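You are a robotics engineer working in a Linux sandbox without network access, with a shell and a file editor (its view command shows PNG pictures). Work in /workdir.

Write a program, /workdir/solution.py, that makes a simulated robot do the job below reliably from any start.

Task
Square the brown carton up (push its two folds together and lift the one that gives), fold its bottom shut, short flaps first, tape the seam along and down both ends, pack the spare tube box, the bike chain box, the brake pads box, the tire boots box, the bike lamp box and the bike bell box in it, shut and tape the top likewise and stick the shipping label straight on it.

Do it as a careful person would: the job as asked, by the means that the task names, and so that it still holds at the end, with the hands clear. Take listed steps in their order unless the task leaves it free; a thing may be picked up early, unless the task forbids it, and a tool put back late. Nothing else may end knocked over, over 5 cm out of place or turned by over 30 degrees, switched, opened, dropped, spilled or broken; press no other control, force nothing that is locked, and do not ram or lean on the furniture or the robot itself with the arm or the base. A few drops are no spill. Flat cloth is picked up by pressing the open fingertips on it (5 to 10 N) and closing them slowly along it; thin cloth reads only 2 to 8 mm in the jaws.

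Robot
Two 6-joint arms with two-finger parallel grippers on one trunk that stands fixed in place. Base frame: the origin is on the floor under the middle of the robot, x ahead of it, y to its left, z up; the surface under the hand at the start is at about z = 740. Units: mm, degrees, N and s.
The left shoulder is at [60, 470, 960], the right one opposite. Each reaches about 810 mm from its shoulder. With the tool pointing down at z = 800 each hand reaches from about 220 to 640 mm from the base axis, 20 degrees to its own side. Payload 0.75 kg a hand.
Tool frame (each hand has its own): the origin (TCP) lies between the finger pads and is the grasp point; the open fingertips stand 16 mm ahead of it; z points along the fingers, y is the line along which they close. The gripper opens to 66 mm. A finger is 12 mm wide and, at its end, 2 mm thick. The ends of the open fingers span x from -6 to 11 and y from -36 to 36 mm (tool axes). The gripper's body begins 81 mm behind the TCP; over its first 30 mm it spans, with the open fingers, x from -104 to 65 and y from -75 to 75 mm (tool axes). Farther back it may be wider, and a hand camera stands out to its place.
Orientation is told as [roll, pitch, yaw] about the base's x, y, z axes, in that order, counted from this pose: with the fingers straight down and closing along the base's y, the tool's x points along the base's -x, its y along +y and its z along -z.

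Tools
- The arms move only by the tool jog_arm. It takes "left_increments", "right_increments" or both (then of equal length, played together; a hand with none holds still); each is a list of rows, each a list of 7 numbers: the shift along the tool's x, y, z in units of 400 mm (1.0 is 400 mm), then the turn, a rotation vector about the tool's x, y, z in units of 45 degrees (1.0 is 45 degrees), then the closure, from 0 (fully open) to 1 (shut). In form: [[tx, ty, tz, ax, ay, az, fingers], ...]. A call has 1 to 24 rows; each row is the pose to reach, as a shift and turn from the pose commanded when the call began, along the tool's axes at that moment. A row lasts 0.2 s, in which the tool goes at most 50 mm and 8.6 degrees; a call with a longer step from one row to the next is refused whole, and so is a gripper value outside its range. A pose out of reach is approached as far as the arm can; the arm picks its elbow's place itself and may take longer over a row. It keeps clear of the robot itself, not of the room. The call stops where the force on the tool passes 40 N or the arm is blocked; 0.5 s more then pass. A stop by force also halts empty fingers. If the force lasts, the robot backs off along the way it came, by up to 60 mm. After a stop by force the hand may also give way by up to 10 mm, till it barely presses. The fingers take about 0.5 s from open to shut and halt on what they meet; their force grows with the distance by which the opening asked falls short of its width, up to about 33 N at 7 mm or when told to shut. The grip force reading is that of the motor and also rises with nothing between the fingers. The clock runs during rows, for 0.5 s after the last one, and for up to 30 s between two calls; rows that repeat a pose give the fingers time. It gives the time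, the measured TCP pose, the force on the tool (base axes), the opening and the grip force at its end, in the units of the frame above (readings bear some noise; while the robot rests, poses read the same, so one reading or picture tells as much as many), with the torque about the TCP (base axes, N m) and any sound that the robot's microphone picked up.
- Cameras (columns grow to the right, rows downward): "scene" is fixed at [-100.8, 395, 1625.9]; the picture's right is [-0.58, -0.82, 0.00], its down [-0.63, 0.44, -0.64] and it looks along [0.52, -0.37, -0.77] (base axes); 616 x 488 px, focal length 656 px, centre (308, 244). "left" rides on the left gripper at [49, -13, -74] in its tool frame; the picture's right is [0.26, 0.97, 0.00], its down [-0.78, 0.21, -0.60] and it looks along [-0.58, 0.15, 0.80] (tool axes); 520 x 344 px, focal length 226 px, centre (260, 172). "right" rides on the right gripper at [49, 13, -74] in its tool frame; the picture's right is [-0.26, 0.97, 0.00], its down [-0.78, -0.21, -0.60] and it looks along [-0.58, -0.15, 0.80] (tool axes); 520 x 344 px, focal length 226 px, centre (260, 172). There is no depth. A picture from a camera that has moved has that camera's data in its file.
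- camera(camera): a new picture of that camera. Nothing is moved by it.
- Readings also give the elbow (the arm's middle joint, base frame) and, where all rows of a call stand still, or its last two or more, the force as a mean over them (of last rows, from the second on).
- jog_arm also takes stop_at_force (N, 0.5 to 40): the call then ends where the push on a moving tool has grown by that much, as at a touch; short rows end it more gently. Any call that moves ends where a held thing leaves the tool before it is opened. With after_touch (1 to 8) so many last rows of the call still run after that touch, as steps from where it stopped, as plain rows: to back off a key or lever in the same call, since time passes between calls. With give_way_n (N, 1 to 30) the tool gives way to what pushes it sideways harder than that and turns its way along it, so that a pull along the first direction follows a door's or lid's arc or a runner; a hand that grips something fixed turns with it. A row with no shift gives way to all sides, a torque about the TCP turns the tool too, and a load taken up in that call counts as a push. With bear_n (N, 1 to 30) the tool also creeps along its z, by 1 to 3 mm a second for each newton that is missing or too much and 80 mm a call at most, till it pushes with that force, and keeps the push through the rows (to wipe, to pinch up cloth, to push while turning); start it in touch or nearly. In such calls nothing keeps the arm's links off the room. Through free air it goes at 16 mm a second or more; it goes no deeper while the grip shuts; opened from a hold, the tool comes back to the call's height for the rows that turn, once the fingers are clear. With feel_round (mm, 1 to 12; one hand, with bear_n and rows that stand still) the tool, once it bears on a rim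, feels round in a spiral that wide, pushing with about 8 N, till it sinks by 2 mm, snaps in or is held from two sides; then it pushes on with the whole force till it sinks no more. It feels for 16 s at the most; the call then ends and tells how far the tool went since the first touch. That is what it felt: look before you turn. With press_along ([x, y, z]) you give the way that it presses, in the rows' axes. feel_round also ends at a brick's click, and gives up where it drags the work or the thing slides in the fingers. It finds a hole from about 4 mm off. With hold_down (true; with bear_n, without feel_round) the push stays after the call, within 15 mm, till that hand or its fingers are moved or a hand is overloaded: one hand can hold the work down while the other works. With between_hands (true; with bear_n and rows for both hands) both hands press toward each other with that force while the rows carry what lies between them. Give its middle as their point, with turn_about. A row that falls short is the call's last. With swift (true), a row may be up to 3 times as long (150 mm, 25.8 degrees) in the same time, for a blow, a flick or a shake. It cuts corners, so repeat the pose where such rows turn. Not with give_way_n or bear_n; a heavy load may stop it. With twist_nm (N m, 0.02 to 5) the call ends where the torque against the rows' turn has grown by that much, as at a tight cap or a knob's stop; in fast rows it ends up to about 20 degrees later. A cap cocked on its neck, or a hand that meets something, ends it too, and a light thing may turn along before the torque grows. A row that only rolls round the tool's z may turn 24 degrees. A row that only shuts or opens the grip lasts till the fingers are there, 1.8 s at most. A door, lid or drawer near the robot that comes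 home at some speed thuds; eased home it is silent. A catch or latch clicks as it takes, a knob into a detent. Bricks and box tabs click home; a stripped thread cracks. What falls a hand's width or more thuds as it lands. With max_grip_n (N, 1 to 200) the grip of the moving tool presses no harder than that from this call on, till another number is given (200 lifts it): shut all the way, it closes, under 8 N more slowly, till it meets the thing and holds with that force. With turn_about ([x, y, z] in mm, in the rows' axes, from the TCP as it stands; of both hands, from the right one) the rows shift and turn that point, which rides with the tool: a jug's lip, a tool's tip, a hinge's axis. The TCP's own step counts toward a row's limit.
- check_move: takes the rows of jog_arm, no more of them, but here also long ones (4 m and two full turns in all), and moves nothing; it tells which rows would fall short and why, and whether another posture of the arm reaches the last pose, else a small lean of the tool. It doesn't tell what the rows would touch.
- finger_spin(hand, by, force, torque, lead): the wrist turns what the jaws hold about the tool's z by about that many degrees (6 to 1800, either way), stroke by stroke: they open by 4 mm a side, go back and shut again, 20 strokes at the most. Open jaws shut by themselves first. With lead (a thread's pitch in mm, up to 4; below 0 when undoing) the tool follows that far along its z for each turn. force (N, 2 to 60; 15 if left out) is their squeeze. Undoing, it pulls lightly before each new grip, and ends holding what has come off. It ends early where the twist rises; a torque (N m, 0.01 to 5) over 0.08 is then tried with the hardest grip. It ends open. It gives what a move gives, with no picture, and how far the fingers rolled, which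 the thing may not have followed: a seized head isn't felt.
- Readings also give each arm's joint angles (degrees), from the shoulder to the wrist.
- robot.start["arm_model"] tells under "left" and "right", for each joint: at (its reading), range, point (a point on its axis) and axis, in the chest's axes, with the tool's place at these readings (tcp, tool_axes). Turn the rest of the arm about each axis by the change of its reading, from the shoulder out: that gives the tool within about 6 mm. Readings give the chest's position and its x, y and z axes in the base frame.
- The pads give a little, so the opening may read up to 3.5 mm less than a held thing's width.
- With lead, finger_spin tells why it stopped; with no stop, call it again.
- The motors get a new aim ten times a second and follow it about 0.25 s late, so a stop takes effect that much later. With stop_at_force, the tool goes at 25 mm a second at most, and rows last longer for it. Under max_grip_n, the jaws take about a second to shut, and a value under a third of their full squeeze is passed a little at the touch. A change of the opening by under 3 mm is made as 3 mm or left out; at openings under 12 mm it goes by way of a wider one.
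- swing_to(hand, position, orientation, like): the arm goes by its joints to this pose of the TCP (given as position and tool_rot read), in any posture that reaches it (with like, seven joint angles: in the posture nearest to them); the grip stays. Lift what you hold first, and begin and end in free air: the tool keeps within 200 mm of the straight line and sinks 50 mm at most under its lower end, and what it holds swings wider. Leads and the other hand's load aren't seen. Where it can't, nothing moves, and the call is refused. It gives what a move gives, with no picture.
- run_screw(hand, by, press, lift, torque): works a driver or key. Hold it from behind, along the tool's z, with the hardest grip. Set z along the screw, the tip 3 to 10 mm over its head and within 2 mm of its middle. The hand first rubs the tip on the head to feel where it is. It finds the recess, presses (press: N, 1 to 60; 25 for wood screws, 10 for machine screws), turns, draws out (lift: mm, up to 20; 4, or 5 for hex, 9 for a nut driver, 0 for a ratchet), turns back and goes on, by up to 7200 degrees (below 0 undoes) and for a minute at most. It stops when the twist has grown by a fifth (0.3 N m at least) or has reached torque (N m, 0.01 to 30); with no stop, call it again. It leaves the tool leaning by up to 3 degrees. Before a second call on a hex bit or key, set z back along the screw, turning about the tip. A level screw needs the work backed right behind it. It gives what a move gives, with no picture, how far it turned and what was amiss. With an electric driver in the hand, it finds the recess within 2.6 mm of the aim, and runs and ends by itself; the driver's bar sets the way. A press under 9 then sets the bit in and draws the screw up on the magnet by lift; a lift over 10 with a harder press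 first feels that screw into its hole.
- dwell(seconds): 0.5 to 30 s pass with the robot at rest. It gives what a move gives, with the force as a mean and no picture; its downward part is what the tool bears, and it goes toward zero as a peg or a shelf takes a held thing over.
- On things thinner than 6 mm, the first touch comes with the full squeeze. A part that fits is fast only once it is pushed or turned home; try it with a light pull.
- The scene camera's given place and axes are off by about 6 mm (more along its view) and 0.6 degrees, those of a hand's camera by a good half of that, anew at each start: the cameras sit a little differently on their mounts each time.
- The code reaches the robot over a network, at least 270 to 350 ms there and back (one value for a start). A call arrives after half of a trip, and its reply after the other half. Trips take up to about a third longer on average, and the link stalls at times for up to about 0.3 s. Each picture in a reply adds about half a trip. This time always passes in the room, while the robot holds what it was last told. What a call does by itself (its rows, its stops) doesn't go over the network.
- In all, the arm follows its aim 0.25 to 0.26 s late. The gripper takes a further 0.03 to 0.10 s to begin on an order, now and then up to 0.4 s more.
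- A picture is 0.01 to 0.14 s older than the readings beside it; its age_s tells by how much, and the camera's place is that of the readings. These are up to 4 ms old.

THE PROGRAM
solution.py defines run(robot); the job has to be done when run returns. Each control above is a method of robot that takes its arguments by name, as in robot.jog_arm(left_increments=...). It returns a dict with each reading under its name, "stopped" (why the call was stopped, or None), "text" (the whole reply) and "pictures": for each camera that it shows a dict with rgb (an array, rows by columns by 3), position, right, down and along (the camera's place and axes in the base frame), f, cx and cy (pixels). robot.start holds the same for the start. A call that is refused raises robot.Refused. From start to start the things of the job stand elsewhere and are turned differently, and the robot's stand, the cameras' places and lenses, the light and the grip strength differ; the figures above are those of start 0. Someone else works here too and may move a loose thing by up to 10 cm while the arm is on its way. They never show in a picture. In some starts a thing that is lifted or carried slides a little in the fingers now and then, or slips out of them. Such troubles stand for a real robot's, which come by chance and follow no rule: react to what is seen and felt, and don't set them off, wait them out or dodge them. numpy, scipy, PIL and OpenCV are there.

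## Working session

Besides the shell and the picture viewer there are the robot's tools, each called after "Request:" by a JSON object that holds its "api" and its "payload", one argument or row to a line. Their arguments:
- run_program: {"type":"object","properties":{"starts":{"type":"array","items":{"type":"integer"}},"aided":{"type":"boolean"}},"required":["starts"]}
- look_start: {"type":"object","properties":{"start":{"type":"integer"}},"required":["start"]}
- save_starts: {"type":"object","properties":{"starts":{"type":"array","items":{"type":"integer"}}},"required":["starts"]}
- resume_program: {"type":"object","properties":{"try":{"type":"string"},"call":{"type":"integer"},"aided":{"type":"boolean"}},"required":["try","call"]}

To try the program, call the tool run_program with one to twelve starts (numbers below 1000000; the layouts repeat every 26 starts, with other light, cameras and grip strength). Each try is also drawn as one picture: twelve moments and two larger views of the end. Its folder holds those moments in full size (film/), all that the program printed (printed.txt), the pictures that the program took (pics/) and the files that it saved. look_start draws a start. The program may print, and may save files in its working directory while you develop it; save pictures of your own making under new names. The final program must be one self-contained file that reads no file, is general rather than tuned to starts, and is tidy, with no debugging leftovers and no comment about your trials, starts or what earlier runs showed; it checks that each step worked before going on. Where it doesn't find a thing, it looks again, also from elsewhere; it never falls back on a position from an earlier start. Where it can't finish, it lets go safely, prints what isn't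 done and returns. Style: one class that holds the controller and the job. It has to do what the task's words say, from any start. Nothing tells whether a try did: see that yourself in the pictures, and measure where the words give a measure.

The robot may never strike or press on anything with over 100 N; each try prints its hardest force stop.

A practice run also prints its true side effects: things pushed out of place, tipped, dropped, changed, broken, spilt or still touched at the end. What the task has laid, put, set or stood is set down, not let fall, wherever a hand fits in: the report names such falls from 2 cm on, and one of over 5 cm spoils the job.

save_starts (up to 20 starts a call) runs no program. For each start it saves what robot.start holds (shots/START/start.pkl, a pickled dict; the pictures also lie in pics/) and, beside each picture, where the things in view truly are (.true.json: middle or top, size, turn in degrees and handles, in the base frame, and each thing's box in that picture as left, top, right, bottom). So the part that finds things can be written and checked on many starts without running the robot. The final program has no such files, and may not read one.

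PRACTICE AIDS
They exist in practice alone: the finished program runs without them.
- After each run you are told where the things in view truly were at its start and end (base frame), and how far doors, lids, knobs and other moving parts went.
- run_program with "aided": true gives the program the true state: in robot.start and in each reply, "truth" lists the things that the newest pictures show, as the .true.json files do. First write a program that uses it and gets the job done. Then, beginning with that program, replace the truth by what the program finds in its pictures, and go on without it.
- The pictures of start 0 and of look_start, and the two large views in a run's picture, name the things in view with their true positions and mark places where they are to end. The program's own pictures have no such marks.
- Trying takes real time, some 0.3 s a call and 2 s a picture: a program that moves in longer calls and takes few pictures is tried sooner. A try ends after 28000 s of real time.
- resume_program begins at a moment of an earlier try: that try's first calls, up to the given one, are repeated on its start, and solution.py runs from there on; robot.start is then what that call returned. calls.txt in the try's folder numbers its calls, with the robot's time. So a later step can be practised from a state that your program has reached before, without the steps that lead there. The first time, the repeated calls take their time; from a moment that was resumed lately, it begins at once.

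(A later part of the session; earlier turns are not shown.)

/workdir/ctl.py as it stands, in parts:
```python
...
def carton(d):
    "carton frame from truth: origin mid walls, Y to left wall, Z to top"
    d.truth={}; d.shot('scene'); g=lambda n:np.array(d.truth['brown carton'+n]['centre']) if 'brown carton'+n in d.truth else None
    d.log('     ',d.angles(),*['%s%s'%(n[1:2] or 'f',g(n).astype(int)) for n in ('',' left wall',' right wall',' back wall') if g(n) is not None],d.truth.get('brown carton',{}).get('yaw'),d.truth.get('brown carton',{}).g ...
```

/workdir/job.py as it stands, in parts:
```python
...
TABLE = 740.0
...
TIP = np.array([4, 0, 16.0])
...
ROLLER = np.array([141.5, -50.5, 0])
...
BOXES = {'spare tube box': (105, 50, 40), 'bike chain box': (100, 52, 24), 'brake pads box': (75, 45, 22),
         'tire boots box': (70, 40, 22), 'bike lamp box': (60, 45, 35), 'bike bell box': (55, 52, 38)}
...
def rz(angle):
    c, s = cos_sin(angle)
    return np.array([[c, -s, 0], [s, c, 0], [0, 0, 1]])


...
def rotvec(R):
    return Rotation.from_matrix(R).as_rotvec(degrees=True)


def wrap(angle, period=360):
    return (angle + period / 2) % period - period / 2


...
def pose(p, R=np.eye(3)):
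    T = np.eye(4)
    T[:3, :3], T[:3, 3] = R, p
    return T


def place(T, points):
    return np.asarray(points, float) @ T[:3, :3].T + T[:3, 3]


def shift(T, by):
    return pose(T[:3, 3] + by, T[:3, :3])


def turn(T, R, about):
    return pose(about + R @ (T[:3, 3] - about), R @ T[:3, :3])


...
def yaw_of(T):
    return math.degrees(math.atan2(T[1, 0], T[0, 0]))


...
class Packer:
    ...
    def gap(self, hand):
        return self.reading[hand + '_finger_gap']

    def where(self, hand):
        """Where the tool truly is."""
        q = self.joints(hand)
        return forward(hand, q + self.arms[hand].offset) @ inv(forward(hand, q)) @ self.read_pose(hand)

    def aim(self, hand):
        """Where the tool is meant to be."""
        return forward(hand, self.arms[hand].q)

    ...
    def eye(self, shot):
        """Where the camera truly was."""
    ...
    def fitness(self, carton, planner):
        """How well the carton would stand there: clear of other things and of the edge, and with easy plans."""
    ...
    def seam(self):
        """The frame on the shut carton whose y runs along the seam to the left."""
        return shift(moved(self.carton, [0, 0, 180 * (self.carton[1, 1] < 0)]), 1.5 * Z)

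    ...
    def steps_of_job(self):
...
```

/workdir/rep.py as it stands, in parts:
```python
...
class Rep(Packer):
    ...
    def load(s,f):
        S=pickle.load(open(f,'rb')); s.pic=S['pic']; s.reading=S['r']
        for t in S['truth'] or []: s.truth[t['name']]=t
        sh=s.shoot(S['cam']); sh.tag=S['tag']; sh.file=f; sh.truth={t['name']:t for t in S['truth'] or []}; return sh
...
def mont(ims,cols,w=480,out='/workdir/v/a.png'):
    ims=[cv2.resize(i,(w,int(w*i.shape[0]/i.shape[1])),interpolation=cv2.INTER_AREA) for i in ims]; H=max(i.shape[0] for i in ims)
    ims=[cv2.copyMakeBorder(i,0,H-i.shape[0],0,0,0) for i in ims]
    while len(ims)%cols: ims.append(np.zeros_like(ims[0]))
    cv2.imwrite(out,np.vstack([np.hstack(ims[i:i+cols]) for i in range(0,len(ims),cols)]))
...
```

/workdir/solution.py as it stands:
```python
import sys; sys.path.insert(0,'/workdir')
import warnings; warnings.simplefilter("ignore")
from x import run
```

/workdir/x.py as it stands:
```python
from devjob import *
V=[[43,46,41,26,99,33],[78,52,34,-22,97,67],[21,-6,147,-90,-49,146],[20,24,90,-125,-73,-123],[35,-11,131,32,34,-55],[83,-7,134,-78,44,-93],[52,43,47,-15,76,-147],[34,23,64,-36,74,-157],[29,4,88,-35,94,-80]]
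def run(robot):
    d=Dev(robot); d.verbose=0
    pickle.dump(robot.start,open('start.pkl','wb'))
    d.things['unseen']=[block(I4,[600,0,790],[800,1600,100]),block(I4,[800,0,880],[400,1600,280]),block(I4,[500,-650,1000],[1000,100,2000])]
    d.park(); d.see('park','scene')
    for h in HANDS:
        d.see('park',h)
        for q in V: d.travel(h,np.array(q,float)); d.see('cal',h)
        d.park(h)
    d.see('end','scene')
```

```bash
cd /workdir && cp devjob.py devjob_old.py && cat > devjob.py <<'E'
import pickle, os, sys, time, traceback, json
import job
from job import *
np.set_printoptions(precision=1, suppress=True, linewidth=200)
I4=np.eye(4)
SKIP=('robot','reading','logf','truth','n','verbose','t0')
class Dev(Packer):
    def __init__(s,robot,state=None):
        s.logf=open('log.txt','a'); s.n=0; s.truth={}; s.verbose=1; s.t0=time.time(); s.frame=I4; s.tag=''; s.done=[]
        if 'left_position' not in robot.start: robot.start=robot.dwell(seconds=.5); s.n=1
        super().__init__(robot); s.note(robot.start)
        if state:
            st=pickle.load(open('/workdir/runs/'+state+'.pkl','rb')); s.n+=st.pop('calls'); s.__dict__.update(st); s.log('resumed',state)
    def log(s,*a): print(*a,file=s.logf,flush=True)
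    def state(s): return dict({k:v for k,v in s.__dict__.items() if k not in SKIP},calls=s.n)
    def save(s,name):
        pickle.dump(s.state(),open(name+'.pkl','wb')); s.log('SAVED',name,'call',s.n,'t %d real %d'%(s.reading['t'],time.time()-s.t0))
    def note(s,r):
        for t in r.get('truth',[]): s.truth[t['name']]=t
    def call(s,name,**k):
        s.n+=1
        if name!='camera' and s.truth.get('_seen'): s.truth={}
        try: r=super().call(name,**k)
        except s.robot.Refused as e: s.n-=1; name=='swing_to' or s.log('  refused',name,e); raise
        s.note(r)
        if r.get('heard') and name!='jog_arm': s.log('  heard',name,r['heard'])
        if name=='camera':
            s.truth['_seen']={'name':''}
            cam=k['camera']; pickle.dump(dict(pic=r['pictures'][cam],r={k:v for k,v in s.reading.items() if k not in('pictures','truth')},truth=r.get('truth'),cam=cam,tag=s.tag or s.stack(),state=s.state()),open('shot_%04d_%s.pkl'%(s.n,cam),'wb'))
        return r
    def stack(s):
        f=sys._getframe(1); out=[]
        while f:
            if f.f_code.co_filename.endswith('/job.py') and f.f_code.co_name not in ('shoot','<lambda>','<listcomp>','attempt','watch','send','follow','go','call'): out.append(f.f_code.co_name)
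            f=f.f_back
        return '<'.join(out[:2])
    def status(s,h):
        if h=='right' and s.held is not None and s.carton is not None:
            return 'roller[%d %d %d]'%tuple(np.round(place(inv(s.seam())@s.where(h)@s.held,ROLLER)))+'g%.1f'%s.gap(h)+' T%.2f'%norm(s.reading['right_ft_torque'])
        A,C=s.where(h),s.aim(h); f=lambda v:' '.join('%d'%round(x) for x in v)
        return '%s[%s]e[%s]F[%s]'%(h[0],f(place(A,TIP)),f(A[:3,3]-C[:3,3]),f(s.reading[h+'_wrist_force']))+('g%.1f'%s.gap(h) if 0.2<s.gap(h)<64 else '')
    def send(s,steps,options):
        k=len(s.sounds)
        try: return super().send(steps,options)
        finally:
            if s.verbose: s.log('#%d'%s.n,s.stack().split('<')[0],*[s.status(h) for h in steps],*s.sounds[k:])
    def note_fit(s,a,share,x): s.log('   fit',s.stack(),a,'%.2f'%share,np.array(x))
    def approach(s,*a):
        r=super().approach(*a); s.log('  plans',s.stack(),{h:(p.key,round(p.score)) for h,p in r.items()}); return r
    def slide_for(s,planner,*a):
        super().slide_for(planner,*a); s.log('  at %d,%d,%d = %d'%(*s.carton[:2,3],wrap(yaw_of(s.carton),180),s.fitness(s.carton,planner)))
    def angles(s):
        return ' '.join('%s=%d'%(''.join(w[0] if w!='back' else 'k' for w in n.split()[2:]),t['now']) for n,t in sorted(s.truth.items()) if 'now' in t)
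    def true_carton(s,S=None):
        S=s.carton if S is None else S
        P=np.array([t['pivot'] if 'flap' in n else t['centre'] for n,t in s.truth.items() if n.startswith('brown carton') and 'inside' not in n])
        if S is None or len(P)<3: return None
        P=place(s.frame,P)
        M=np.array([o*(81.5 if o[0] else 116.5)+Z*z for o in (X,-X,Y,-Y) for z in ((0,-50.5,-101) if o[0] else (-3.5,-50.5,-97.5))]); c=place(S,-50.5*Z)
        f=lambda x:turn(shift(S,[x[0],x[1],x[3]]),rz(x[2]),c+[x[0],x[1],0])
        def res(x):
            D=P[:,None]-place(f(x),M); return D[np.arange(len(P)),norm(D,axis=2).argmin(1)].ravel()
        r=min((least_squares(res,[0,0,a,0]) for a in (0,-25,25)),key=lambda r:r.cost); return f(r.x),r.x,np.sqrt(np.mean(r.fun**2))
    def cmp(s,name,T,period=180,turn=0):
        t=s.truth.get(name)
        if t and T is not None: s.log('  true',name,'off',place(s.frame,t['centre'])[:2]-T[:2,3],'%.1f'%wrap(t['yaw']+turn+yaw_of(s.frame)-yaw_of(T),period),'z',t['centre'][2],'tilt',t.get('tilt'))
    def find_carton(s):
        was=s.flat if s.carton is None else s.carton
        r=super().find_carton(); s.log('  carton',r[:3,3],'from expected',r[:2,3]-was[:2,3],'%.1f'%wrap(rotvec(r[:3,:3]@was[:3,:3].T)[2],180))
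        if s.carton is None: s.cmp('brown carton',s.flat,180,90)
        else: c=s.true_carton(); s.log('  true',s.angles(),'' if c is None else 'off %s %.1f'%(c[1],c[2]),'| seen skew %.1f'%s.skew,s.flaps)
        return r
    def survey(s):
        super().survey(); t=s.truth.get('brown carton')
        if t: s.frame=s.flat@inv(pose([*t['centre'][:2],TABLE],rz(t['yaw']+90)))
        s.log('  offsets',*[a.offset for a in s.arms.values()],'edge',s.edge,'flat',s.flat[:2,3],'%.0f'%yaw_of(s.flat))
    def see_box(s,n,shots): r=super().see_box(n,shots); r and s.cmp(n,s.boxes[n]); return r
    def see_gun(s,shots): r=super().see_gun(shots); r and s.cmp('red tape gun',s.gun); return r
    def see_label(s,shots): r=super().see_label(shots); r and s.cmp('shipping label',s.label,180,90); return r
    def see(s,tag='',cam='scene',*what):
        s.tag=tag; s.call('camera',camera=cam); s.tag=''
        c=s.true_carton(); g=s.truth.get('red tape gun'); G=s.held is not None and s.where('right')@s.held
        s.log('  see',s.n,tag,s.angles() if s.held is None else ' '.join(a for a in s.angles().split() if 'f' in a and a[0] in 'kf'),'' if c is None else 'off %s %.1f'%(c[1],c[2]),*(['gun',G[:3,:3].T@(place(s.frame,g['centre'])-G[:3,3]),'%.1f'%(g['tilt']-np.degrees(np.arccos(G[2,2])))] if g and s.held is not None else []),*[(n,s.truth[n]['centre'],s.truth[n]['yaw'],s.truth[n]['tilt']) for n in s.truth if any(w in n for w in what)])
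    def debug(s,tag):
        if CFG.get('debug'): s.see(tag,'scene')
    if not hasattr(Packer,'look_at_gun'):
        def look_at_gun(s):
            for c in ('right','left','scene'): s.see('gun',c)
    if not hasattr(Packer,'check_box'):
        def check_box(s,n):
            s.see('packed','left')
            for m in BOXES:
                t=s.truth.get(m)
                if t and t['centre'][1]<150: s.log('     ',m,place(inv(s.boxes[m])@s.frame,t['centre']),round(wrap(t['yaw']-yaw_of(s.boxes[m]),180)),t['tilt'],t['foot_top_z'])
CFG=json.load(open('/workdir/cfg.json'))
def run(robot):
    d=Dev(robot,CFG.get('resume'))
    try:
        for name,step in d.steps_of_job():
            if name in d.done: continue
            d.log('==',name); step(); d.done.append(name); d.save(name)
            if name==CFG.get('until'): break
    except Exception:
        d.log('FAILED',traceback.format_exc()); d.see('failed')
E
echo 'import sys; sys.path.insert(0,"/workdir")
from devjob import run' > solution.py; echo '{"until":"tape1","debug":1}' > cfg.json; python3 -c "import devjob"
```

```text
(no output)
```

Request:
{"api": "run_program", "payload": {
  "starts": [21,5,7,8],
  "aided": true
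}}

```text
start 21: the program ran to its end; ended at 1012 s after 359 calls; force stops 0; side effects: none; picture: runs/072_start21/film.png
truly, at the start (base frame, mm): brown carton middle [405.0, 35.0, 742.0], turned -90.0 degrees; spare tube box middle [535.0, 345.0, 760.0], turned -4.0 degrees; brown carton inside top [360.0, 35.0, 823.0], turned -90.0 degrees; bike chain box middle [525.0, 240.0, 752.0], turned 3.0 degrees; brake pads box middle [410.0, 350.0, 751.0], turned 5.0 degrees; tire boots box middle [405.0, 245.0, 751.0], turned -6.0 degrees; bike lamp box middle [305.0, 345.0, 757.0], turned -86.0 degrees; bike bell box middle [305.0, 240.0, 759.0], turned -95.0 degrees; shipping label middle [490.0, -500.0, 815.0], turned -90.0 degrees; brown carton back bottom flap middle [314.0, -125.0, 751.0], turned to 0.0 degrees (shut 90.0, open 0.0); brown carton back wall middle [405.0, -125.0, 751.0], turned to 178.0 degrees (shut 90.0, open 0.0); brown carton front bottom flap middle [314.0, 35.0, 742.0], turned to 0.0 degrees (shut 90.0, open 0.0); brown carton left bottom flap middle [318.0, 70.0, 748.0], turned to 0.0 degrees (shut 90.0, open 0.0); brown carton back top flap middle [496.0, -125.0, 751.0], turned to 0.0 degrees (shut 90.0, open 0.0); brown carton left wall middle [405.0, 70.0, 748.0], turned to 2.0 degrees (shut 90.0, open 0.0); brown carton front top flap middle [496.0, 35.0, 742.0], turned to 0.0 degrees (shut 90.0, open 0.0)
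truly, at the end (base frame, mm): brown carton middle [363.0, -177.0, 871.0], turned -47.0 degrees; spare tube box middle [535.0, 345.0, 760.0], turned -4.0 degrees; brown carton inside top [422.0, -121.0, 916.0], turned -47.0 degrees; bike chain box middle [525.0, 240.0, 752.0], turned 3.0 degrees; brake pads box middle [410.0, 350.0, 751.0], turned 5.0 degrees; tire boots box middle [405.0, 245.0, 751.0], turned -6.0 degrees; bike lamp box middle [305.0, 345.0, 757.0], turned -86.0 degrees; bike bell box middle [305.0, 240.0, 759.0], turned -95.0 degrees; shipping label middle [490.0, -500.0, 815.0], turned -90.0 degrees; brown carton front bottom flap middle [386.0, -155.0, 946.0], turned to 53.6 degrees (shut 90.0, open 0.0); brown carton right bottom flap middle [478.0, -178.0, 912.0], turned to 98.2 degrees (shut 90.0, open 0.0); brown carton right wall middle [505.0, -209.0, 871.0], turned to 87.6 degrees (shut 90.0, open 0.0); brown carton back bottom flap middle [462.0, -92.0, 946.0], turned to 53.5 degrees (shut 90.0, open 0.0); brown carton left bottom flap middle [371.0, -69.0, 911.0], turned to 100.2 degrees (shut 90.0, open 0.0); red tape gun middle [446.0, -353.0, 769.0], turned 8.0 degrees; brown carton front top flap middle [363.0, -177.0, 780.0], turned to 0.1 degrees (shut 90.0, open 0.0)
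truly, parts that move: brown carton back bottom flap turns from 90 (shut) to 0 (open) degrees: 0 at the start, -1.5 to 90.6 on the way, 53.5 at the end; brown carton back wall turns from 90 (shut) to 0 (open) degrees: 178 at the start, 45 to 178 on the way, 92.4 at the end; brown carton front bottom flap turns from 90 (shut) to 0 (open) degrees: 0 at the start, 0 to 90.8 on the way, 53.6 at the end; brown carton left bottom flap turns from 90 (shut) to 0 (open) degrees: 0 at the start, 0 to 164.4 on the way, 100.2 at the end; brown carton back top flap turns from 90 (shut) to 0 (open) degrees: 0 at the start, 0 to 2.2 on the way, 0.9 at the end; brown carton left wall turns from 90 (shut) to 0 (open) degrees: 2 at the start, 2 to 135 on the way, 87.6 at the end; brown carton front top flap turns from 90 (shut) to 0 (open) degrees: 0 at the start, 0 to 6.1 on the way, 0.1 at the end; brown carton right bottom flap turns from 90 (shut) to 0 (open) degrees: -0 at the start, -0 to 160.8 on the way, 98.2 at the end

start 5: the program ran to its end; ended at 952 s after 330 calls; force stops 0; side effects: none; picture: runs/072_start5/film.png
truly, at the start (base frame, mm): brown carton middle [355.0, 50.0, 742.0], turned -63.0 degrees; spare tube box middle [463.0, 436.0, 760.0], turned 7.0 degrees; brown carton inside top [315.0, 30.0, 823.0], turned -63.0 degrees; bike chain box middle [518.0, 245.0, 752.0], turned 15.0 degrees; brake pads box middle [506.0, 358.0, 751.0], turned 1.0 degrees; tire boots box middle [409.0, 239.0, 751.0], turned -10.0 degrees; bike lamp box middle [344.0, 334.0, 757.0], turned -110.0 degrees; bike bell box middle [272.0, 249.0, 759.0], turned -94.0 degrees; shipping label middle [551.0, -533.0, 815.0], turned -85.0 degrees; brown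 carton back bottom flap middle [345.0, -134.0, 751.0], turned to 0.0 degrees (shut 90.0, open 0.0); brown carton back wall middle [426.0, -93.0, 751.0], turned to 178.0 degrees (shut 90.0, open 0.0); brown carton front bottom flap middle [273.0, 9.0, 742.0], turned to 0.0 degrees (shut 90.0, open 0.0); brown carton left bottom flap middle [261.0, 42.0, 748.0], turned to 0.0 degrees (shut 90.0, open 0.0); brown carton left wall middle [339.0, 81.0, 748.0], turned to 2.0 degrees (shut 90.0, open 0.0); brown carton back top flap middle [508.0, -53.0, 751.0], turned to 0.0 degrees (shut 90.0, open 0.0); brown carton front top flap middle [437.0, 90.0, 742.0], turned to 0.0 degrees (shut 90.0, open 0.0)
truly, at the end (base frame, mm): brown carton middle [350.0, -166.0, 871.0], turned -40.0 degrees; spare tube box middle [463.0, 436.0, 760.0], turned 7.0 degrees; brown carton inside top [402.0, -103.0, 916.0], turned -40.0 degrees; bike chain box middle [518.0, 245.0, 752.0], turned 15.0 degrees; brake pads box middle [506.0, 358.0, 751.0], turned 1.0 degrees; tire boots box middle [409.0, 239.0, 751.0], turned -10.0 degrees; bike lamp box middle [344.0, 334.0, 757.0], turned -110.0 degrees; bike bell box middle [272.0, 249.0, 759.0], turned -94.0 degrees; shipping label middle [551.0, -533.0, 815.0], turned -85.0 degrees; brown carton front bottom flap middle [376.0, -134.0, 922.0], turned to 90.7 degrees (shut 90.0, open 0.0); brown carton right bottom flap middle [463.0, -152.0, 912.0], turned to 98.4 degrees (shut 90.0, open 0.0); brown carton right wall middle [493.0, -178.0, 871.0], turned to 89.0 degrees (shut 90.0, open 0.0); brown carton left bottom flap middle [344.0, -55.0, 911.0], turned to 100.1 degrees (shut 90.0, open 0.0); brown carton back bottom flap middle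 [431.0, -73.0, 922.0], turned to 90.7 degrees (shut 90.0, open 0.0); brown carton front top flap middle [351.0, -165.0, 780.0], turned to 1.2 degrees (shut 90.0, open 0.0); red tape gun middle [479.0, -334.0, 769.0], turned 21.0 degrees
truly, parts that move: brown carton back bottom flap turns from 90 (shut) to 0 (open) degrees: 0 at the start, -3.1 to 90.7 on the way, 90.7 at the end; brown carton back wall turns from 90 (shut) to 0 (open) degrees: 178 at the start, 45 to 178 on the way, 91 at the end; brown carton front bottom flap turns from 90 (shut) to 0 (open) degrees: 0 at the start, 0 to 90.8 on the way, 90.7 at the end; brown carton left bottom flap turns from 90 (shut) to 0 (open) degrees: 0 at the start, 0 to 163.5 on the way, 100.1 at the end; brown carton left wall turns from 90 (shut) to 0 (open) degrees: 2 at the start, 2 to 135 on the way, 89 at the end; brown carton back top flap turns from 90 (shut) to 0 (open) degrees: 0 at the start, 0 to 1.6 on the way, 1.6 at the end; brown carton front top flap turns from 90 (shut) to 0 (open) degrees: 0 at the start, 0 to 1.7 on the way, 1.2 at the end; brown carton right bottom flap turns from 90 (shut) to 0 (open) degrees: -0 at the start, -0 to 160.5 on the way, 98.4 at the end

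start 7: the program ran to its end; ended at 235 s after 85 calls; force stops 0; side effects: none; picture: runs/072_start7/film.png
truly, at the start (base frame, mm): brown carton middle [476.0, 81.0, 742.0], turned -81.0 degrees; spare tube box middle [702.0, 389.0, 760.0], turned 3.0 degrees; brown carton inside top [432.0, 74.0, 823.0], turned -81.0 degrees; bike chain box middle [704.0, 273.0, 752.0], turned 30.0 degrees; brake pads box middle [566.0, 392.0, 751.0], turned 22.0 degrees; tire boots box middle [584.0, 293.0, 751.0], turned -14.0 degrees; bike lamp box middle [431.0, 423.0, 757.0], turned -66.0 degrees; bike bell box middle [446.0, 257.0, 759.0], turned -80.0 degrees; shipping label middle [732.0, -474.0, 815.0], turned -87.0 degrees; brown carton back bottom flap middle [410.0, -91.0, 751.0], turned to 0.0 degrees (shut 90.0, open 0.0); brown carton front bottom flap middle [386.0, 67.0, 742.0], turned to 0.0 degrees (shut 90.0, open 0.0); brown carton left bottom flap middle [384.0, 103.0, 748.0], turned to 0.0 degrees (shut 90.0, open 0.0); brown carton back wall middle [500.0, -77.0, 751.0], turned to 178.0 degrees (shut 90.0, open 0.0); brown carton left wall middle [471.0, 116.0, 748.0], turned to 2.0 degrees (shut 90.0, open 0.0); brown carton left top flap middle [557.0, 129.0, 748.0], turned to 0.0 degrees (shut 90.0, open 0.0); brown carton back top flap middle [590.0, -64.0, 751.0], turned to 0.0 degrees (shut 90.0, open 0.0)
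truly, at the end (base frame, mm): brown carton middle [476.0, 81.0, 742.0], turned -81.0 degrees; spare tube box middle [702.0, 389.0, 760.0], turned 3.0 degrees; brown carton inside top [432.0, 74.0, 823.0], turned -81.0 degrees; bike chain box middle [704.0, 273.0, 752.0], turned 30.0 degrees; brake pads box middle [566.0, 392.0, 751.0], turned 22.0 degrees; tire boots box middle [584.0, 293.0, 751.0], turned -14.0 degrees; bike lamp box middle [431.0, 423.0, 757.0], turned -66.0 degrees; bike bell box middle [446.0, 257.0, 759.0], turned -80.0 degrees; shipping label middle [732.0, -474.0, 815.0], turned -87.0 degrees; red tape gun middle [625.0, -299.0, 769.0], turned -5.0 degrees
truly, parts that move: brown carton back bottom flap turns from 90 (shut) to 0 (open) degrees: 0 at the start, 0 to 0 on the way, 0 at the end; brown carton front bottom flap turns from 90 (shut) to 0 (open) degrees: 0 at the start, 0 to 0 on the way, 0 at the end; brown carton left bottom flap turns from 90 (shut) to 0 (open) degrees: 0 at the start, 0 to 0 on the way, 0 at the end; brown carton back wall turns from 90 (shut) to 0 (open) degrees: 178 at the start, 178 to 178 on the way, 178 at the end; brown carton left wall turns from 90 (shut) to 0 (open) degrees: 2 at the start, 2 to 2 on the way, 2 at the end; brown carton left top flap turns from 90 (shut) to 0 (open) degrees: 0 at the start, 0 to 0 on the way, 0 at the end; brown carton back top flap turns from 90 (shut) to 0 (open) degrees: 0 at the start, 0 to 0 on the way, 0 at the end; brown carton front top flap turns from 90 (shut) to 0 (open) degrees: 0 at the start, 0 to 0 on the way, 0 at the end

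start 8: the program ran to its end; ended at 821 s after 283 calls; force stops 1, the hardest at 40 N; side effects: bs label feed is still touched; picture: runs/072_start8/film.png
truly, at the start (base frame, mm): brown carton middle [392.0, 97.0, 742.0], turned -65.0 degrees; spare tube box middle [538.0, 418.0, 760.0], turned 4.0 degrees; brown carton inside top [352.0, 78.0, 823.0], turned -65.0 degrees; bike chain box middle [565.0, 260.0, 752.0], turned 13.0 degrees; brake pads box middle [389.0, 413.0, 751.0], turned 4.0 degrees; tire boots box middle [453.0, 308.0, 751.0], turned -2.0 degrees; bike lamp box middle [294.0, 437.0, 757.0], turned -124.0 degrees; bike bell box middle [319.0, 303.0, 759.0], turned -91.0 degrees; shipping label middle [377.0, -475.0, 815.0], turned -85.0 degrees; brown carton back bottom flap middle [377.0, -86.0, 751.0], turned to 0.0 degrees (shut 90.0, open 0.0); brown carton back wall middle [460.0, -48.0, 751.0], turned to 178.0 degrees (shut 90.0, open 0.0); brown carton front bottom flap middle [309.0, 58.0, 742.0], turned to 0.0 degrees (shut 90.0, open 0.0); brown carton left bottom flap middle [298.0, 92.0, 748.0], turned to 0.0 degrees (shut 90.0, open 0.0); brown carton left wall middle [377.0, 129.0, 748.0], turned to 2.0 degrees (shut 90.0, open 0.0); brown carton back top flap middle [543.0, -9.0, 751.0], turned to 0.0 degrees (shut 90.0, open 0.0); brown carton front top flap middle [475.0, 136.0, 742.0], turned to 0.0 degrees (shut 90.0, open 0.0)
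truly, at the end (base frame, mm): brown carton middle [350.0, -167.0, 871.0], turned -40.0 degrees; spare tube box middle [538.0, 418.0, 760.0], turned 4.0 degrees; brown carton inside top [403.0, -104.0, 916.0], turned -40.0 degrees; bike chain box middle [565.0, 260.0, 752.0], turned 13.0 degrees; brake pads box middle [389.0, 413.0, 751.0], turned 4.0 degrees; tire boots box middle [453.0, 308.0, 751.0], turned -2.0 degrees; bike lamp box middle [294.0, 437.0, 757.0], turned -124.0 degrees; bike bell box middle [319.0, 303.0, 759.0], turned -91.0 degrees; shipping label middle [377.0, -475.0, 815.0], turned -85.0 degrees; red tape gun middle [477.0, -320.0, 769.0], turned 3.0 degrees; label feeder middle [403.0, -472.0, 777.0], turned -85.0 degrees; brown carton right top flap middle [493.0, -180.0, 784.0], turned to -0.0 degrees (shut 90.0, open 0.0); brown carton front top flap middle [351.0, -166.0, 780.0], turned to 1.9 degrees (shut 90.0, open 0.0); brown carton right bottom flap middle [463.0, -154.0, 911.0], turned to 100.3 degrees (shut 90.0, open 0.0); brown carton front bottom flap middle [371.0, -142.0, 946.0], turned to 53.5 degrees (shut 90.0, open 0.0); brown carton back top flap middle [457.0, -43.0, 780.0], turned to 0.8 degrees (shut 90.0, open 0.0)
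truly, parts that move: brown carton back bottom flap turns from 90 (shut) to 0 (open) degrees: 0 at the start, -2.3 to 90.7 on the way, 53.6 at the end; brown carton back wall turns from 90 (shut) to 0 (open) degrees: 178 at the start, 45 to 178 on the way, 90.9 at the end; brown carton front bottom flap turns from 90 (shut) to 0 (open) degrees: 0 at the start, -1.3 to 90.6 on the way, 53.5 at the end; brown carton left bottom flap turns from 90 (shut) to 0 (open) degrees: 0 at the start, 0 to 157.4 on the way, 96 at the end; brown carton left wall turns from 90 (shut) to 0 (open) degrees: 2 at the start, 2 to 135 on the way, 89.1 at the end; brown carton back top flap turns from 90 (shut) to 0 (open) degrees: 0 at the start, 0 to 1.8 on the way, 0.8 at the end; brown carton front top flap turns from 90 (shut) to 0 (open) degrees: 0 at the start, 0 to 1.9 on the way, 1.9 at the end; brown carton left top flap turns from 90 (shut) to 0 (open) degrees: 0 at the start, 0 to 0 on the way, 0 at the end
```

```bash
cd /workdir; grep -v '^#' runs/072_start21/log.txt | cut -c1-200 | grep -v 'fit locate<see_box'; echo; tail -n 22 runs/072_start7/log.txt | cut -c1-160;  echo; tail -n 32 runs/072_start8/log.txt | cut -c1-160 | grep -v '\^\^'
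```

```text
== survey
   fit locate<see_flat 0 0.85 [-0.  -0.3 -0. ]
   fit locate<see_flat 0 0.87 [-0.   0.1 -0. ]
   fit locate<see_gun 1 0.73 [ 2.  -2.9 -1.9]
  true red tape gun off [-1.3 -0. ] -0.2 z 769.0 tilt 0
   fit locate<see_label 1 0.82 [-0.1 -0.4 -0.6]
  true shipping label off [0.3 0. ] 0.1 z 815.0 tilt 0
  true spare tube box off [ 1.7 -2. ] -0.6 z 760.0 tilt 0
  true bike chain box off [ 0.9 -2. ] -0.4 z 752.0 tilt 0
  true brake pads box off [ 2.4 -1.6] -0.1 z 751.0 tilt 0
  true tire boots box off [ 1.6 -2.6] 0.1 z 751.0 tilt 0
  true bike lamp box off [ 2.  -1.3] -0.5 z 757.0 tilt 0
  true bike bell box off [ 0.9 -2. ] -0.8 z 759.0 tilt 0
  offsets [-1.3 -0.1 -0.1  2.6  1.3  3.2] [-1.5 -0.5  0.5  4.  -0.5 -3.8] edge 228.0 flat [405.3  35.8] -0
SAVED survey call 76 t 205 real 131
== room
   fit carton_stays<approach stays 0.55 [-0.1  0.  44. ]
  plans make_room {'left': ((0, 10, 1), 20), 'right': ((-20, 10, -1), 20)}
   fit locate<see_flat 0 0.85 [3.1 3.1 1.8]
  carton [403.3  22.8 740. ] from expected [3.3 2.8] 1.8
  true brown carton off [-0.  0.] 0.2 z 742.0 tilt 0
   fit carton_stays<approach stays 0.54 [-0.  0. 45.]
  plans make_room {'left': ((0, 10, 1), 20), 'right': ((-20, 10, -1), 20)}
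   fit locate<see_flat 0 0.86 [2.8 1.7 1.4]
  carton [402.9  21.5 740. ] from expected [2.9 1.5] 1.4
  true brown carton off [-0.6  0.3] -0.4 z 742.0 tilt 0
   fit carton_stays<approach stays 0.51 [-0.   0.1 45. ]
  plans make_room {'left': ((0, 10, 1), 20), 'right': ((-20, 10, -1), 20)}
   fit locate<see_flat 0 0.85 [2.6 1.9 1.2]
  carton [402.7  21.7 740. ] from expected [2.7 1.7] 1.2
  true brown carton off [-0.5  0.1] -0.3 z 742.0 tilt 0
SAVED room call 133 t 369 real 251
== square
   fit carton_stays<approach stays 0.78 [  0.1   0.3 105. ]
  plans square_up {'left': (0, 20), 'right': (0, 20)}
   fit square_up span -2.80 [-2.9  3.1  0.1 -5.4  0.8 -1.6 -2.7 -1.4 -1.6 -2.2 11.6]
   fit locate<see_carton 0 0.71 [-1.2  0.  -0.3]
   fit see_carton<find carton 0.83 [-0.2  2.  -0.   1.7 -0.  -0.2  2.3  0.2]
  carton [346.4 -42.5 823. ] from expected [-1.4  2.3] -0.3
  true kbf=0 ktf=0 kw=89 fbf=0 ftf=0 lbf=0 ltf=0 lw=91 rbf=0 rtf=0 rw=91 off [ 0.5 -1.2 -0.   0.8] 0.7 | seen skew 1.7 [-0.  -0.2  2.3  0.2]
SAVED square call 176 t 488 real 358
== tip
   fit carton_stays<approach stays 0.60 [ 0.  -1.2 96. ]
  plans carry {'left': ((-60, 1), 12), 'right': ((60, 1), 12)}
   fit locate<see_carton 0 0.61 [ 0.9 -2.1  1. ]
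   fit see_carton<find carton 0.82 [-0.3  2.7 -0.3 -3.7  4.7 -1.4 -1.1  1.3]
  carton [400.6 -35.4 921. ] from expected [0.6 0.6] 0.7
  true kbf=0 ktf=0 kw=93 fbf=0 lbf=0 ltf=0 lw=86 rbf=0 rtf=0 rw=86 off [ 0.6 -1.1 -1.   0.8] 1.7 | seen skew -3.7 [ 4.6 -1.5  0.2  2.6]
SAVED tip call 202 t 556 real 411
== short1
  at 400,-35,-3 = 5
   fit carton_stays<approach stays 0.56 [  2.3   1.5 104. ]
  plans fold {'left': ((0, -1), 5), 'right': ((16, 1), 7)}
   fit locate<see_carton 0 0.65 [5.4 1.  1.8]
   fit see_carton<find carton 0.77 [-0.8  0.2  0.1 -2.3  0.   0.  -2.8 -2.8]
  carton [405.2 -34.3 921. ] from expected [4.6 1.1] 1.9
  true kbf=-1 kw=91 fbf=0 lbf=100 ltf=0 lw=88 rbf=98 rtf=0 rw=88 off [-0.  -1.  -0.9  0.9] 0.8 | seen skew -2.3 [100.  100.   -1.4  -1.4]
SAVED short1 call 233 t 654 real 507
== long1
   fit carton_stays<approach stays 0.68 [  0.3   0.2 104. ]
  plans carry<slide_for {'left': ((-60, 1), 19), 'right': ((-15, -1), 20)}
   fit locate<see_carton 0 0.77 [ 0.1  0.8 -0.3]
   fit see_carton<find carton 0.80 [ 0.2 -0.4  0.  -0.6  0.   0.  -1.2  0.2]
  carton [ 400.3 -104.7  921. ] from expected [0.3 0.3] -0.3
  true kbf=-1 ktf=1 kw=91 fbf=0 ftf=0 lbf=100 ltf=0 lw=88 rbf=98 rtf=0 rw=88 off [-1.1  0.   0.1  0.8] 0.8 | seen skew -0.6 [100.  100.   -2.6  -1.2]
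  at 400,-104,49 = 19
   fit carton_stays<approach stays 0.68 [ -0.6   0.9 137. ]
  plans fold {'left': ((-32, -1), 20), 'right': ((32, 1), 20)}
   fit locate<see_carton 0 0.73 [-1.7 -1.3  1.1]
   fit see_carton<find carton 0.81 [ 0.   0.1 -0.  -0.5  0.   0.   2.1  4.3]
  carton [ 398.6 -105.9  921. ] from expected [-1.7 -1.2] 1.1
  true kbf=52 ktf=1 kw=91 fbf=53 ftf=1 lbf=100 lw=88 rbf=98 rw=88 off [-0.9  0.7 -0.3  0.7] 0.4 | seen skew -0.5 [100.  100.   54.1  56.3]
SAVED long1 call 278 t 798 real 632
== tape1
  at 398,-105,50 = 19
   fit locate<see_gun 0 0.66 [0.9 0.1 0.1]
  true red tape gun off [-2.2  0.5] -0.3 z 769.0 tilt 0
  see 295 gun kbf=52 fbf=53 ftf=1 off [-0.8  0.7 -0.3  0.8] 0.4 gun [-3.4  1.1  3.7] -5.8
  see 296 gun kbf=52 fbf=53 ftf=1 off [-0.8  0.7 -0.3  0.8] 0.4 gun [-3.4  1.1  3.7] -5.8
  see 297 gun kbf=52 fbf=53 ftf=1 off [-0.8  0.7 -0.3  0.8] 0.4 gun [-3.4  1.1  3.7] -5.8
  see 306 far up kbf=90 fbf=90 off [-0.9  0.9 -0.4  0.7] 0.6 gun [-4.7  5.   4.4] -5.8
  see 310 over kbf=90 fbf=90 off [-0.9  0.8 -0.5  0.8] 0.7 gun [-1.6  1.   4.7] -7.3
  see 313 mid kbf=90 fbf=90 off [-1.2  0.9 -0.4  0.8] 0.5 gun [-4.9 -0.5 13. ] -20.0
  see 320 hold kbf=90 fbf=82 off [ 22.4 -13.2  -7.    0.7] 8.7 gun [-6.6 -0.2 13.6] -22.0
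  see 324 edge kbf=90 fbf=53 off [ 27.4 -14.5  -9.1   0.6] 1.0 gun [-9.2 -0.9 16.7] -21.8
  see 331 round kbf=90 fbf=53 off [ 27.4 -14.5  -9.1   0.6] 1.0 gun [-10.1  -0.4  17.1] -12.6
  see 334 down kbf=90 fbf=53 off [ 27.4 -14.5  -9.1   0.6] 1.0 gun [-9.6 -0.9 16.4] -12.6
   fit locate<see_carton 0 0.55 [ 26.2 -18.6  -8.2]
   fit see_carton<find carton 0.78 [  0.    0.7   0.3  -1.3   0.    0.  -35.8 -33.6]
  carton [ 424.9 -123.7  921. ] from expected [ 26.4 -17.8] -7.9
  true kbf=53 ktf=0 kw=92 fbf=53 ftf=0 lbf=100 ltf=0 lw=87 rbf=98 rtf=0 rw=87 off [-0.4  1.  -0.4  0.8] 1.1 | seen skew -1.3 [100.  100.   54.2  56.4]
SAVED tape1 call 359 t 1010 real 895

   fit locate<see_label 1 0.16 [-14.4 -17.   -5.1]
   fit locate<see_label 2 0.03 [-45.7   0.7  -4.2]
   fit locate<see_label 3 0.25 [-0.1 -3.2 -1.4]
#83 bend r[376 -436 1070]e[-1 1 1]F[0 0 -5]
   fit locate<see_label 1 0.25 [-0.   0.3  2.6]
   fit locate<see_label 2 0.26 [-0.   0.9  2.9]
   fit locate<see_label 3 0.22 [ 0.  11.6  0. ]
FAILED Traceback (most recent call last):
  File "/workdir/devjob.py", line 101, in run
    d.log('==',name); step(); d.done.append(name); d.save(name)
                      ~~~~^^
  File "/workdir/devjob.py", line 74, in survey
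    super().survey(); t=s.truth.get('brown carton')
    ~~~~~~~~~~~~~~^^
  File "/workdir/job.py", line 1070, in survey
    self.find('label', self.see_label, 'right', right)
    ~~~~~~~~~^^^^^^^^^^^^^^^^^^^^^^^^^^^^^^^^^^^^^^^^^
  File "/workdir/job.py", line 1009, in find
    raise RuntimeError(f'the {what} is not to be seen')
RuntimeError: the label is not to be seen

  see 85 failed  

#275 bend r[463 -376 964]e[-1 0 -1]F[0 0 4]
#276 bend r[446 -332 928]e[-1 0 -3]F[1 1 2]
   fit locate<see_gun 0 0.60 [-0.5  0.7  0.3]
  true red tape gun off [1. 0.] -0.2 z 769.0 tilt 0
#279 set_grip r[446 -331 927]e[-2 1 -3]F[0 0 4]g55.8
#280 bend r[445 -330 927]e[-2 2 -3]F[1 0 4]g55.8
#281 bend r[439 -333 814]e[-1 -1 -2]F[-4 -3 4]g55.8
#282 bend r[452 -332 762]e[0 0 0]F[-6 0 7]g55.8
FAILED Traceback (most recent call last):
  File "/workdir/devjob.py", line 101, in run
    d.log('==',name); step(); d.done.append(name); d.save(name)
  File "/workdir/job.py", line 1661, in seal
    self.take_gun()
  File "/workdir/job.py", line 1476, in take_gun
    self.bend('right', on, 6)
  File "/workdir/job.py", line 652, in bend
    self.follow({hand: start + np.outer(shares, q - start)}, {}, {}, 0, {})
  File "/workdir/job.py", line 664, in follow
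    if self.send({h: s[:24] for h, s in steps.items()}, options):
  File "/workdir/devjob.py", line 44, in send
    try: return super().send(steps,options)
  File "/workdir/job.py", line 698, in send
    raise RuntimeError(f"a move was cut short ({reply['stopped'] or 'out of reach'})")
RuntimeError: a move was cut short (stopped in row 23 (right hand): the force on the tool passed its limit at 40 N (the readings are from after the stop); the c

  see 283 failed fbf=53 ftf=1 rbf=100 rtf=0 rw=89 off [-0.   1.   0.5  0.8] 0.6
```

```bash
cd /workdir && for s in 21 5; do sed -n '/== tape1/,$p' runs/072_start$s/log.txt | grep -v ' l\[' | cut -c1-150 | sed -n '4,70p' | grep -v 'fit '; done; python3 - <<'E'
import pickle,glob,cv2,numpy as np
from rep import mont
ims=[]
for st in (21,5):
    for f in sorted(glob.glob(f'runs/072_start{st}/shot_*.pkl')):
        S=pickle.load(open(f,'rb'))
        if S['tag']=='gun': ims.append(S['pic']['rgb'][:,:,::-1].copy())
mont(ims,3,520)
E
```

```text
#280 bend r[410 -373 928]e[-1 0 -4]F[0 2 1]
  true red tape gun off [-2.2  0.5] -0.3 z 769.0 tilt 0
#283 set_grip r[410 -372 927]e[-1 1 -5]F[0 1 1]g56.0
#284 bend r[409 -373 925]e[-3 0 -7]F[-4 -2 2]g56.0
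#285 bend r[405 -375 814]e[0 -1 -3]F[-5 -1 4]g56.0
#286 bend r[417 -373 754]e[-1 -1 -1]F[-5 -1 4]g56.0
#287 bend r[418 -374 753]e[0 -2 -2]F[-5 -3 4]g56.0
#288 take_gun r[417 -372 753]e[0 0 -3]F[0 -1 3]g22.0
#289 bend roller[-103 -314 -100]g21.7 T0.53
#290 bend roller[-103 -314 -100]g21.7 T0.52
#291 bend roller[-109 -313 74]g21.7 T0.12
#292 bend roller[-191 -346 -2]g21.7 T0.41
#293 bend roller[-199 -369 4]g21.7 T0.31
#294 bend roller[-1 -175 61]g21.7 T0.24
  see 295 gun kbf=52 fbf=53 ftf=1 off [-0.8  0.7 -0.3  0.8] 0.4 gun [-3.4  1.1  3.7] -5.8
  see 296 gun kbf=52 fbf=53 ftf=1 off [-0.8  0.7 -0.3  0.8] 0.4 gun [-3.4  1.1  3.7] -5.8
  see 297 gun kbf=52 fbf=53 ftf=1 off [-0.8  0.7 -0.3  0.8] 0.4 gun [-3.4  1.1  3.7] -5.8
#302 roll roller[-2 -152 -24]g21.7 T0.40
#303 roll roller[0 -131 -28]g21.7 T0.32
#304 roll roller[4 -119 -28]g22.8 T1.08
#305 roll roller[5 -111 2]g23.4 T0.90
  see 306 far up kbf=90 fbf=90 off [-0.9  0.9 -0.4  0.7] 0.6 gun [-4.7  5.   4.4] -5.8
#307 roll roller[7 -105 17]g21.7 T0.22
#308 roll roller[0 -110 14]g21.7 T0.27
#309 roll roller[-3 -118 7]g21.7 T0.50
  see 310 over kbf=90 fbf=90 off [-0.9  0.8 -0.5  0.8] 0.7 gun [-1.6  1.   4.7] -7.3
#311 roll roller[-6 -75 6]g24.8 T0.60
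#312 roll roller[0 -21 3]g21.7 T0.25
  see 313 mid kbf=90 fbf=90 off [-1.2  0.9 -0.4  0.8] 0.5 gun [-4.9 -0.5 13. ] -20.0
  see 320 hold kbf=90 fbf=82 off [ 22.4 -13.2  -7.    0.7] 8.7 gun [-6.6 -0.2 13.6] -22.0
#321 roll roller[-9 39 -10]g21.7 T0.35
#322 roll roller[-9 81 -12]g21.7 T0.48
#323 roll roller[-10 117 -14]g21.7 T0.42
  see 324 edge kbf=90 fbf=53 off [ 27.4 -14.5  -9.1   0.6] 1.0 gun [-9.2 -0.9 16.7] -21.8
#325 roll roller[-9 128 -14]g21.7 T0.51
#326 roll roller[1 119 11]g21.7 T0.38
#327 roll roller[0 125 13]g21.7 T0.46
#328 roll roller[1 136 8]g21.7 T0.44
#329 roll roller[1 137 -4]g21.7 T0.33
#330 roll roller[6 91 -3]g21.7 T0.30
  see 331 round kbf=90 fbf=53 off [ 27.4 -14.5  -9.1   0.6] 1.0 gun [-10.1  -0.4  17.1] -12.6
#332 roll roller[6 91 -11]g21.7 T0.34
#333 roll roller[3 91 -6]g21.7 T0.45
  see 334 down kbf=90 fbf=53 off [ 27.4 -14.5  -9.1   0.6] 1.0 gun [-9.6 -0.9 16.4] -12.6
#335 roll roller[4 108 -7]g21.7 T0.31
#336 roll roller[3 106 -5]g21.7 T0.23
#337 roll roller[4 106 -6]g22.0 T0.20
#338 roll roller[5 107 -6]g21.7 T0.19
#339 roll roller[6 107 -5]g21.7 T0.22
#340 roll roller[4 108 -5]g21.7 T0.18
#341 roll roller[-2 159 59]g21.7 T0.42
#346 bend roller[-58 -330 215]g21.7 T0.42
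#347 bend roller[-107 -312 73]g21.7 T0.11
#348 bend roller[-104 -313 -102]g21.7 T0.18
#349 bend roller[-95 -323 -176]g21.7 T0.22
#350 bend roller[-93 -324 -182]g22.0 T0.21
#351 put_gun_back r[419 -371 754]e[1 1 -1]F[-1 0 4]g55.6
#352 bend r[406 -373 819]e[1 2 2]F[4 4 -7]g55.6
#353 bend r[412 -372 934]e[0 1 2]F[6 1 -3]g55.6
#354 bend r[316 -455 1027]e[-1 1 1]F[2 1 -5]g55.6
#355 bend r[302 -374 1091]e[-2 1 1]F[0 1 -6]g55.6
#356 set_grip r[302 -374 1091]e[-2 1 1]F[1 -1 -3]
  carton [ 424.9 -123.7  921. ] from expected [ 26.4 -17.8] -7.9
  true kbf=53 ktf=0 kw=92 fbf=53 ftf=0 lbf=100 ltf=0 lw=87 rbf=98 rtf=0 rw=87 off [-0.4  1.  -0.4  0.8] 1.1 | seen skew -1.3 [100.  100.   54.2  56.4]
#251 bend r[449 -360 928]e[0 0 -3]F[2 -1 5]
  true red tape gun off [-6.8  1.5] -0.8 z 769.0 tilt 0
#254 set_grip r[449 -359 927]e[0 1 -4]F[0 1 4]g55.9
#255 bend r[449 -360 925]e[-1 1 -5]F[0 -1 -1]g55.9
#256 bend r[442 -363 815]e[0 0 -1]F[-6 0 3]g55.9
#257 bend r[455 -357 754]e[-1 1 -1]F[-6 -2 4]g55.9
#258 take_gun r[456 -358 754]e[0 0 -1]F[-2 0 4]g22.1
#259 bend roller[-41 -311 -102]g21.9 T0.19
#260 bend roller[-42 -308 65]g21.9 T0.46
#261 bend roller[84 9 273]g21.9 T0.25
#262 bend roller[-40 -187 108]g21.9 T0.21
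#263 bend roller[4 -176 65]g21.9 T0.23
  see 264 gun kbf=53 ktf=1 fbf=53 ftf=1 off [-1.9 -0.4  0.5  0.8] 0.5 gun [-2.1 -2.4  0.1] 1.2
  see 265 gun kbf=53 ktf=1 fbf=53 ftf=1 off [-1.9 -0.4  0.5  0.8] 0.5 gun [-2.1 -2.4  0.1] 1.2
  see 266 gun kbf=53 ktf=1 fbf=53 ftf=1 off [-1.9 -0.4  0.5  0.8] 0.5 gun [-2.1 -2.4  0.1] 1.2
#271 roll roller[-2 -152 -23]g21.9 T0.31
#272 roll roller[0 -132 -28]g21.9 T0.23
#273 roll roller[5 -116 -28]g23.2 T1.13 rip
#274 roll roller[4 -115 0]g23.2 T1.15 rip, rip
  see 275 far up kbf=90 ktf=1 fbf=90 off [-3.3  0.1  0.6  1.6] 0.6 gun [-0.   0.6  0.7] 0.5
#276 roll roller[7 -105 18]g21.9 T0.25
#277 roll roller[1 -110 15]g21.9 T0.29
#278 roll roller[1 -114 12]g21.9 T0.53 rip
  see 279 over kbf=90 ktf=1 fbf=90 off [-3.3  0.1  0.5  0.8] 0.5 gun [ 0.9 -3.5  0.7] 1.0
#280 roll roller[3 -36 12]g22.1 T0.22 rip, rip, rip, rip
#281 roll roller[3 -24 12]g22.1 T0.17
  see 282 mid kbf=90 ktf=1 fbf=90 off [-3.3  0.1  0.5  0.8] 0.5 gun [ 0.  -3.1 -1.1] 0.5
  see 289 hold kbf=90 ktf=1 fbf=90 off [-3.4  0.4  0.3  0.8] 0.4 gun [-0.1 -4.  -1.2] 0.5
#290 roll roller[2 19 10]g22.3 T0.66 rip, rip
#291 roll roller[-2 62 6]g22.5 T0.68 rip, rip
#292 roll roller[-3 101 3]g22.8 T0.62 rip, rip
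  see 293 edge kbf=90 ktf=1 fbf=90 off [-3.4  0.4  0.3  0.8] 0.4 gun [-4.4  1.  -3.8] 2.3
#294 roll roller[-4 110 3]g22.8 T0.63
#295 roll roller[0 117 12]g21.9 T0.52 rip
#296 roll roller[0 124 14]g21.9 T0.55
#297 roll roller[-1 135 6]g21.9 T0.48
#298 roll roller[1 136 -7]g21.9 T0.36
#299 roll roller[4 123 -11]g23.2 T1.15 rip
  see 300 round kbf=90 ktf=1 fbf=90 off [-3.4  0.4  0.3  0.8] 0.4 gun [ 6.1 -5.3 -5.5] 1.4
#301 roll roller[4 123 -22]g23.2 T0.97
#302 roll roller[4 123 -39]g23.2 T1.03
  see 303 down kbf=90 ktf=1 fbf=90 off [-3.4  0.4  0.3  0.8] 0.4 gun [ 6.8 -5.3 -5.7] 1.1
#304 roll roller[3 121 -37]g23.2 T0.48
#305 roll roller[3 121 -36]g23.2 T0.50 snap
#306 roll roller[3 122 -36]g23.2 T0.44
#307 roll roller[3 123 -35]g23.2 T0.44
#308 roll roller[3 124 -35]g23.2 T0.51
#309 roll roller[3 127 -34]g23.2 T0.41
#310 roll roller[-1 160 59]g22.8 T0.33
#315 bend roller[47 180 147]g22.3 T0.30
#316 bend roller[-26 329 108]g21.9 T0.39
#317 bend roller[-36 -303 66]g21.9 T0.20
#318 bend roller[-43 -309 62]g21.9 T0.53
#319 bend roller[-42 -308 -105]g21.9 T0.18
#320 bend roller[-29 -316 -176]g21.9 T0.23
#321 bend roller[-28 -316 -179]g21.9 T0.21
#322 put_gun_back r[456 -358 754]e[0 0 -1]F[-5 0 5]g55.9
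#323 bend r[445 -362 819]e[2 1 2]F[6 1 -8]g55.9
#324 bend r[451 -361 933]e[1 0 2]F[7 -1 -3]g55.9
#325 bend r[367 -263 1095]e[6 0 -1]F[1 1 -6]g55.9
#326 bend r[302 -376 1090]e[-2 -1 1]F[1 -1 -4]g55.9
#327 set_grip r[302 -376 1091]e[-2 -1 1]F[-1 2 -6]
  carton [402.3 -98.2 921. ] from expected [-0.2  0.9] 0.4
  true kbf=90 ktf=1 kw=91 fbf=90 ftf=1 lbf=100 ltf=0 lw=89 rbf=98 rw=89 off [-2.9  0.1  0.3  0.8] 0.4 | seen skew 0.4 [100.  100.   89.1  90.5]
```

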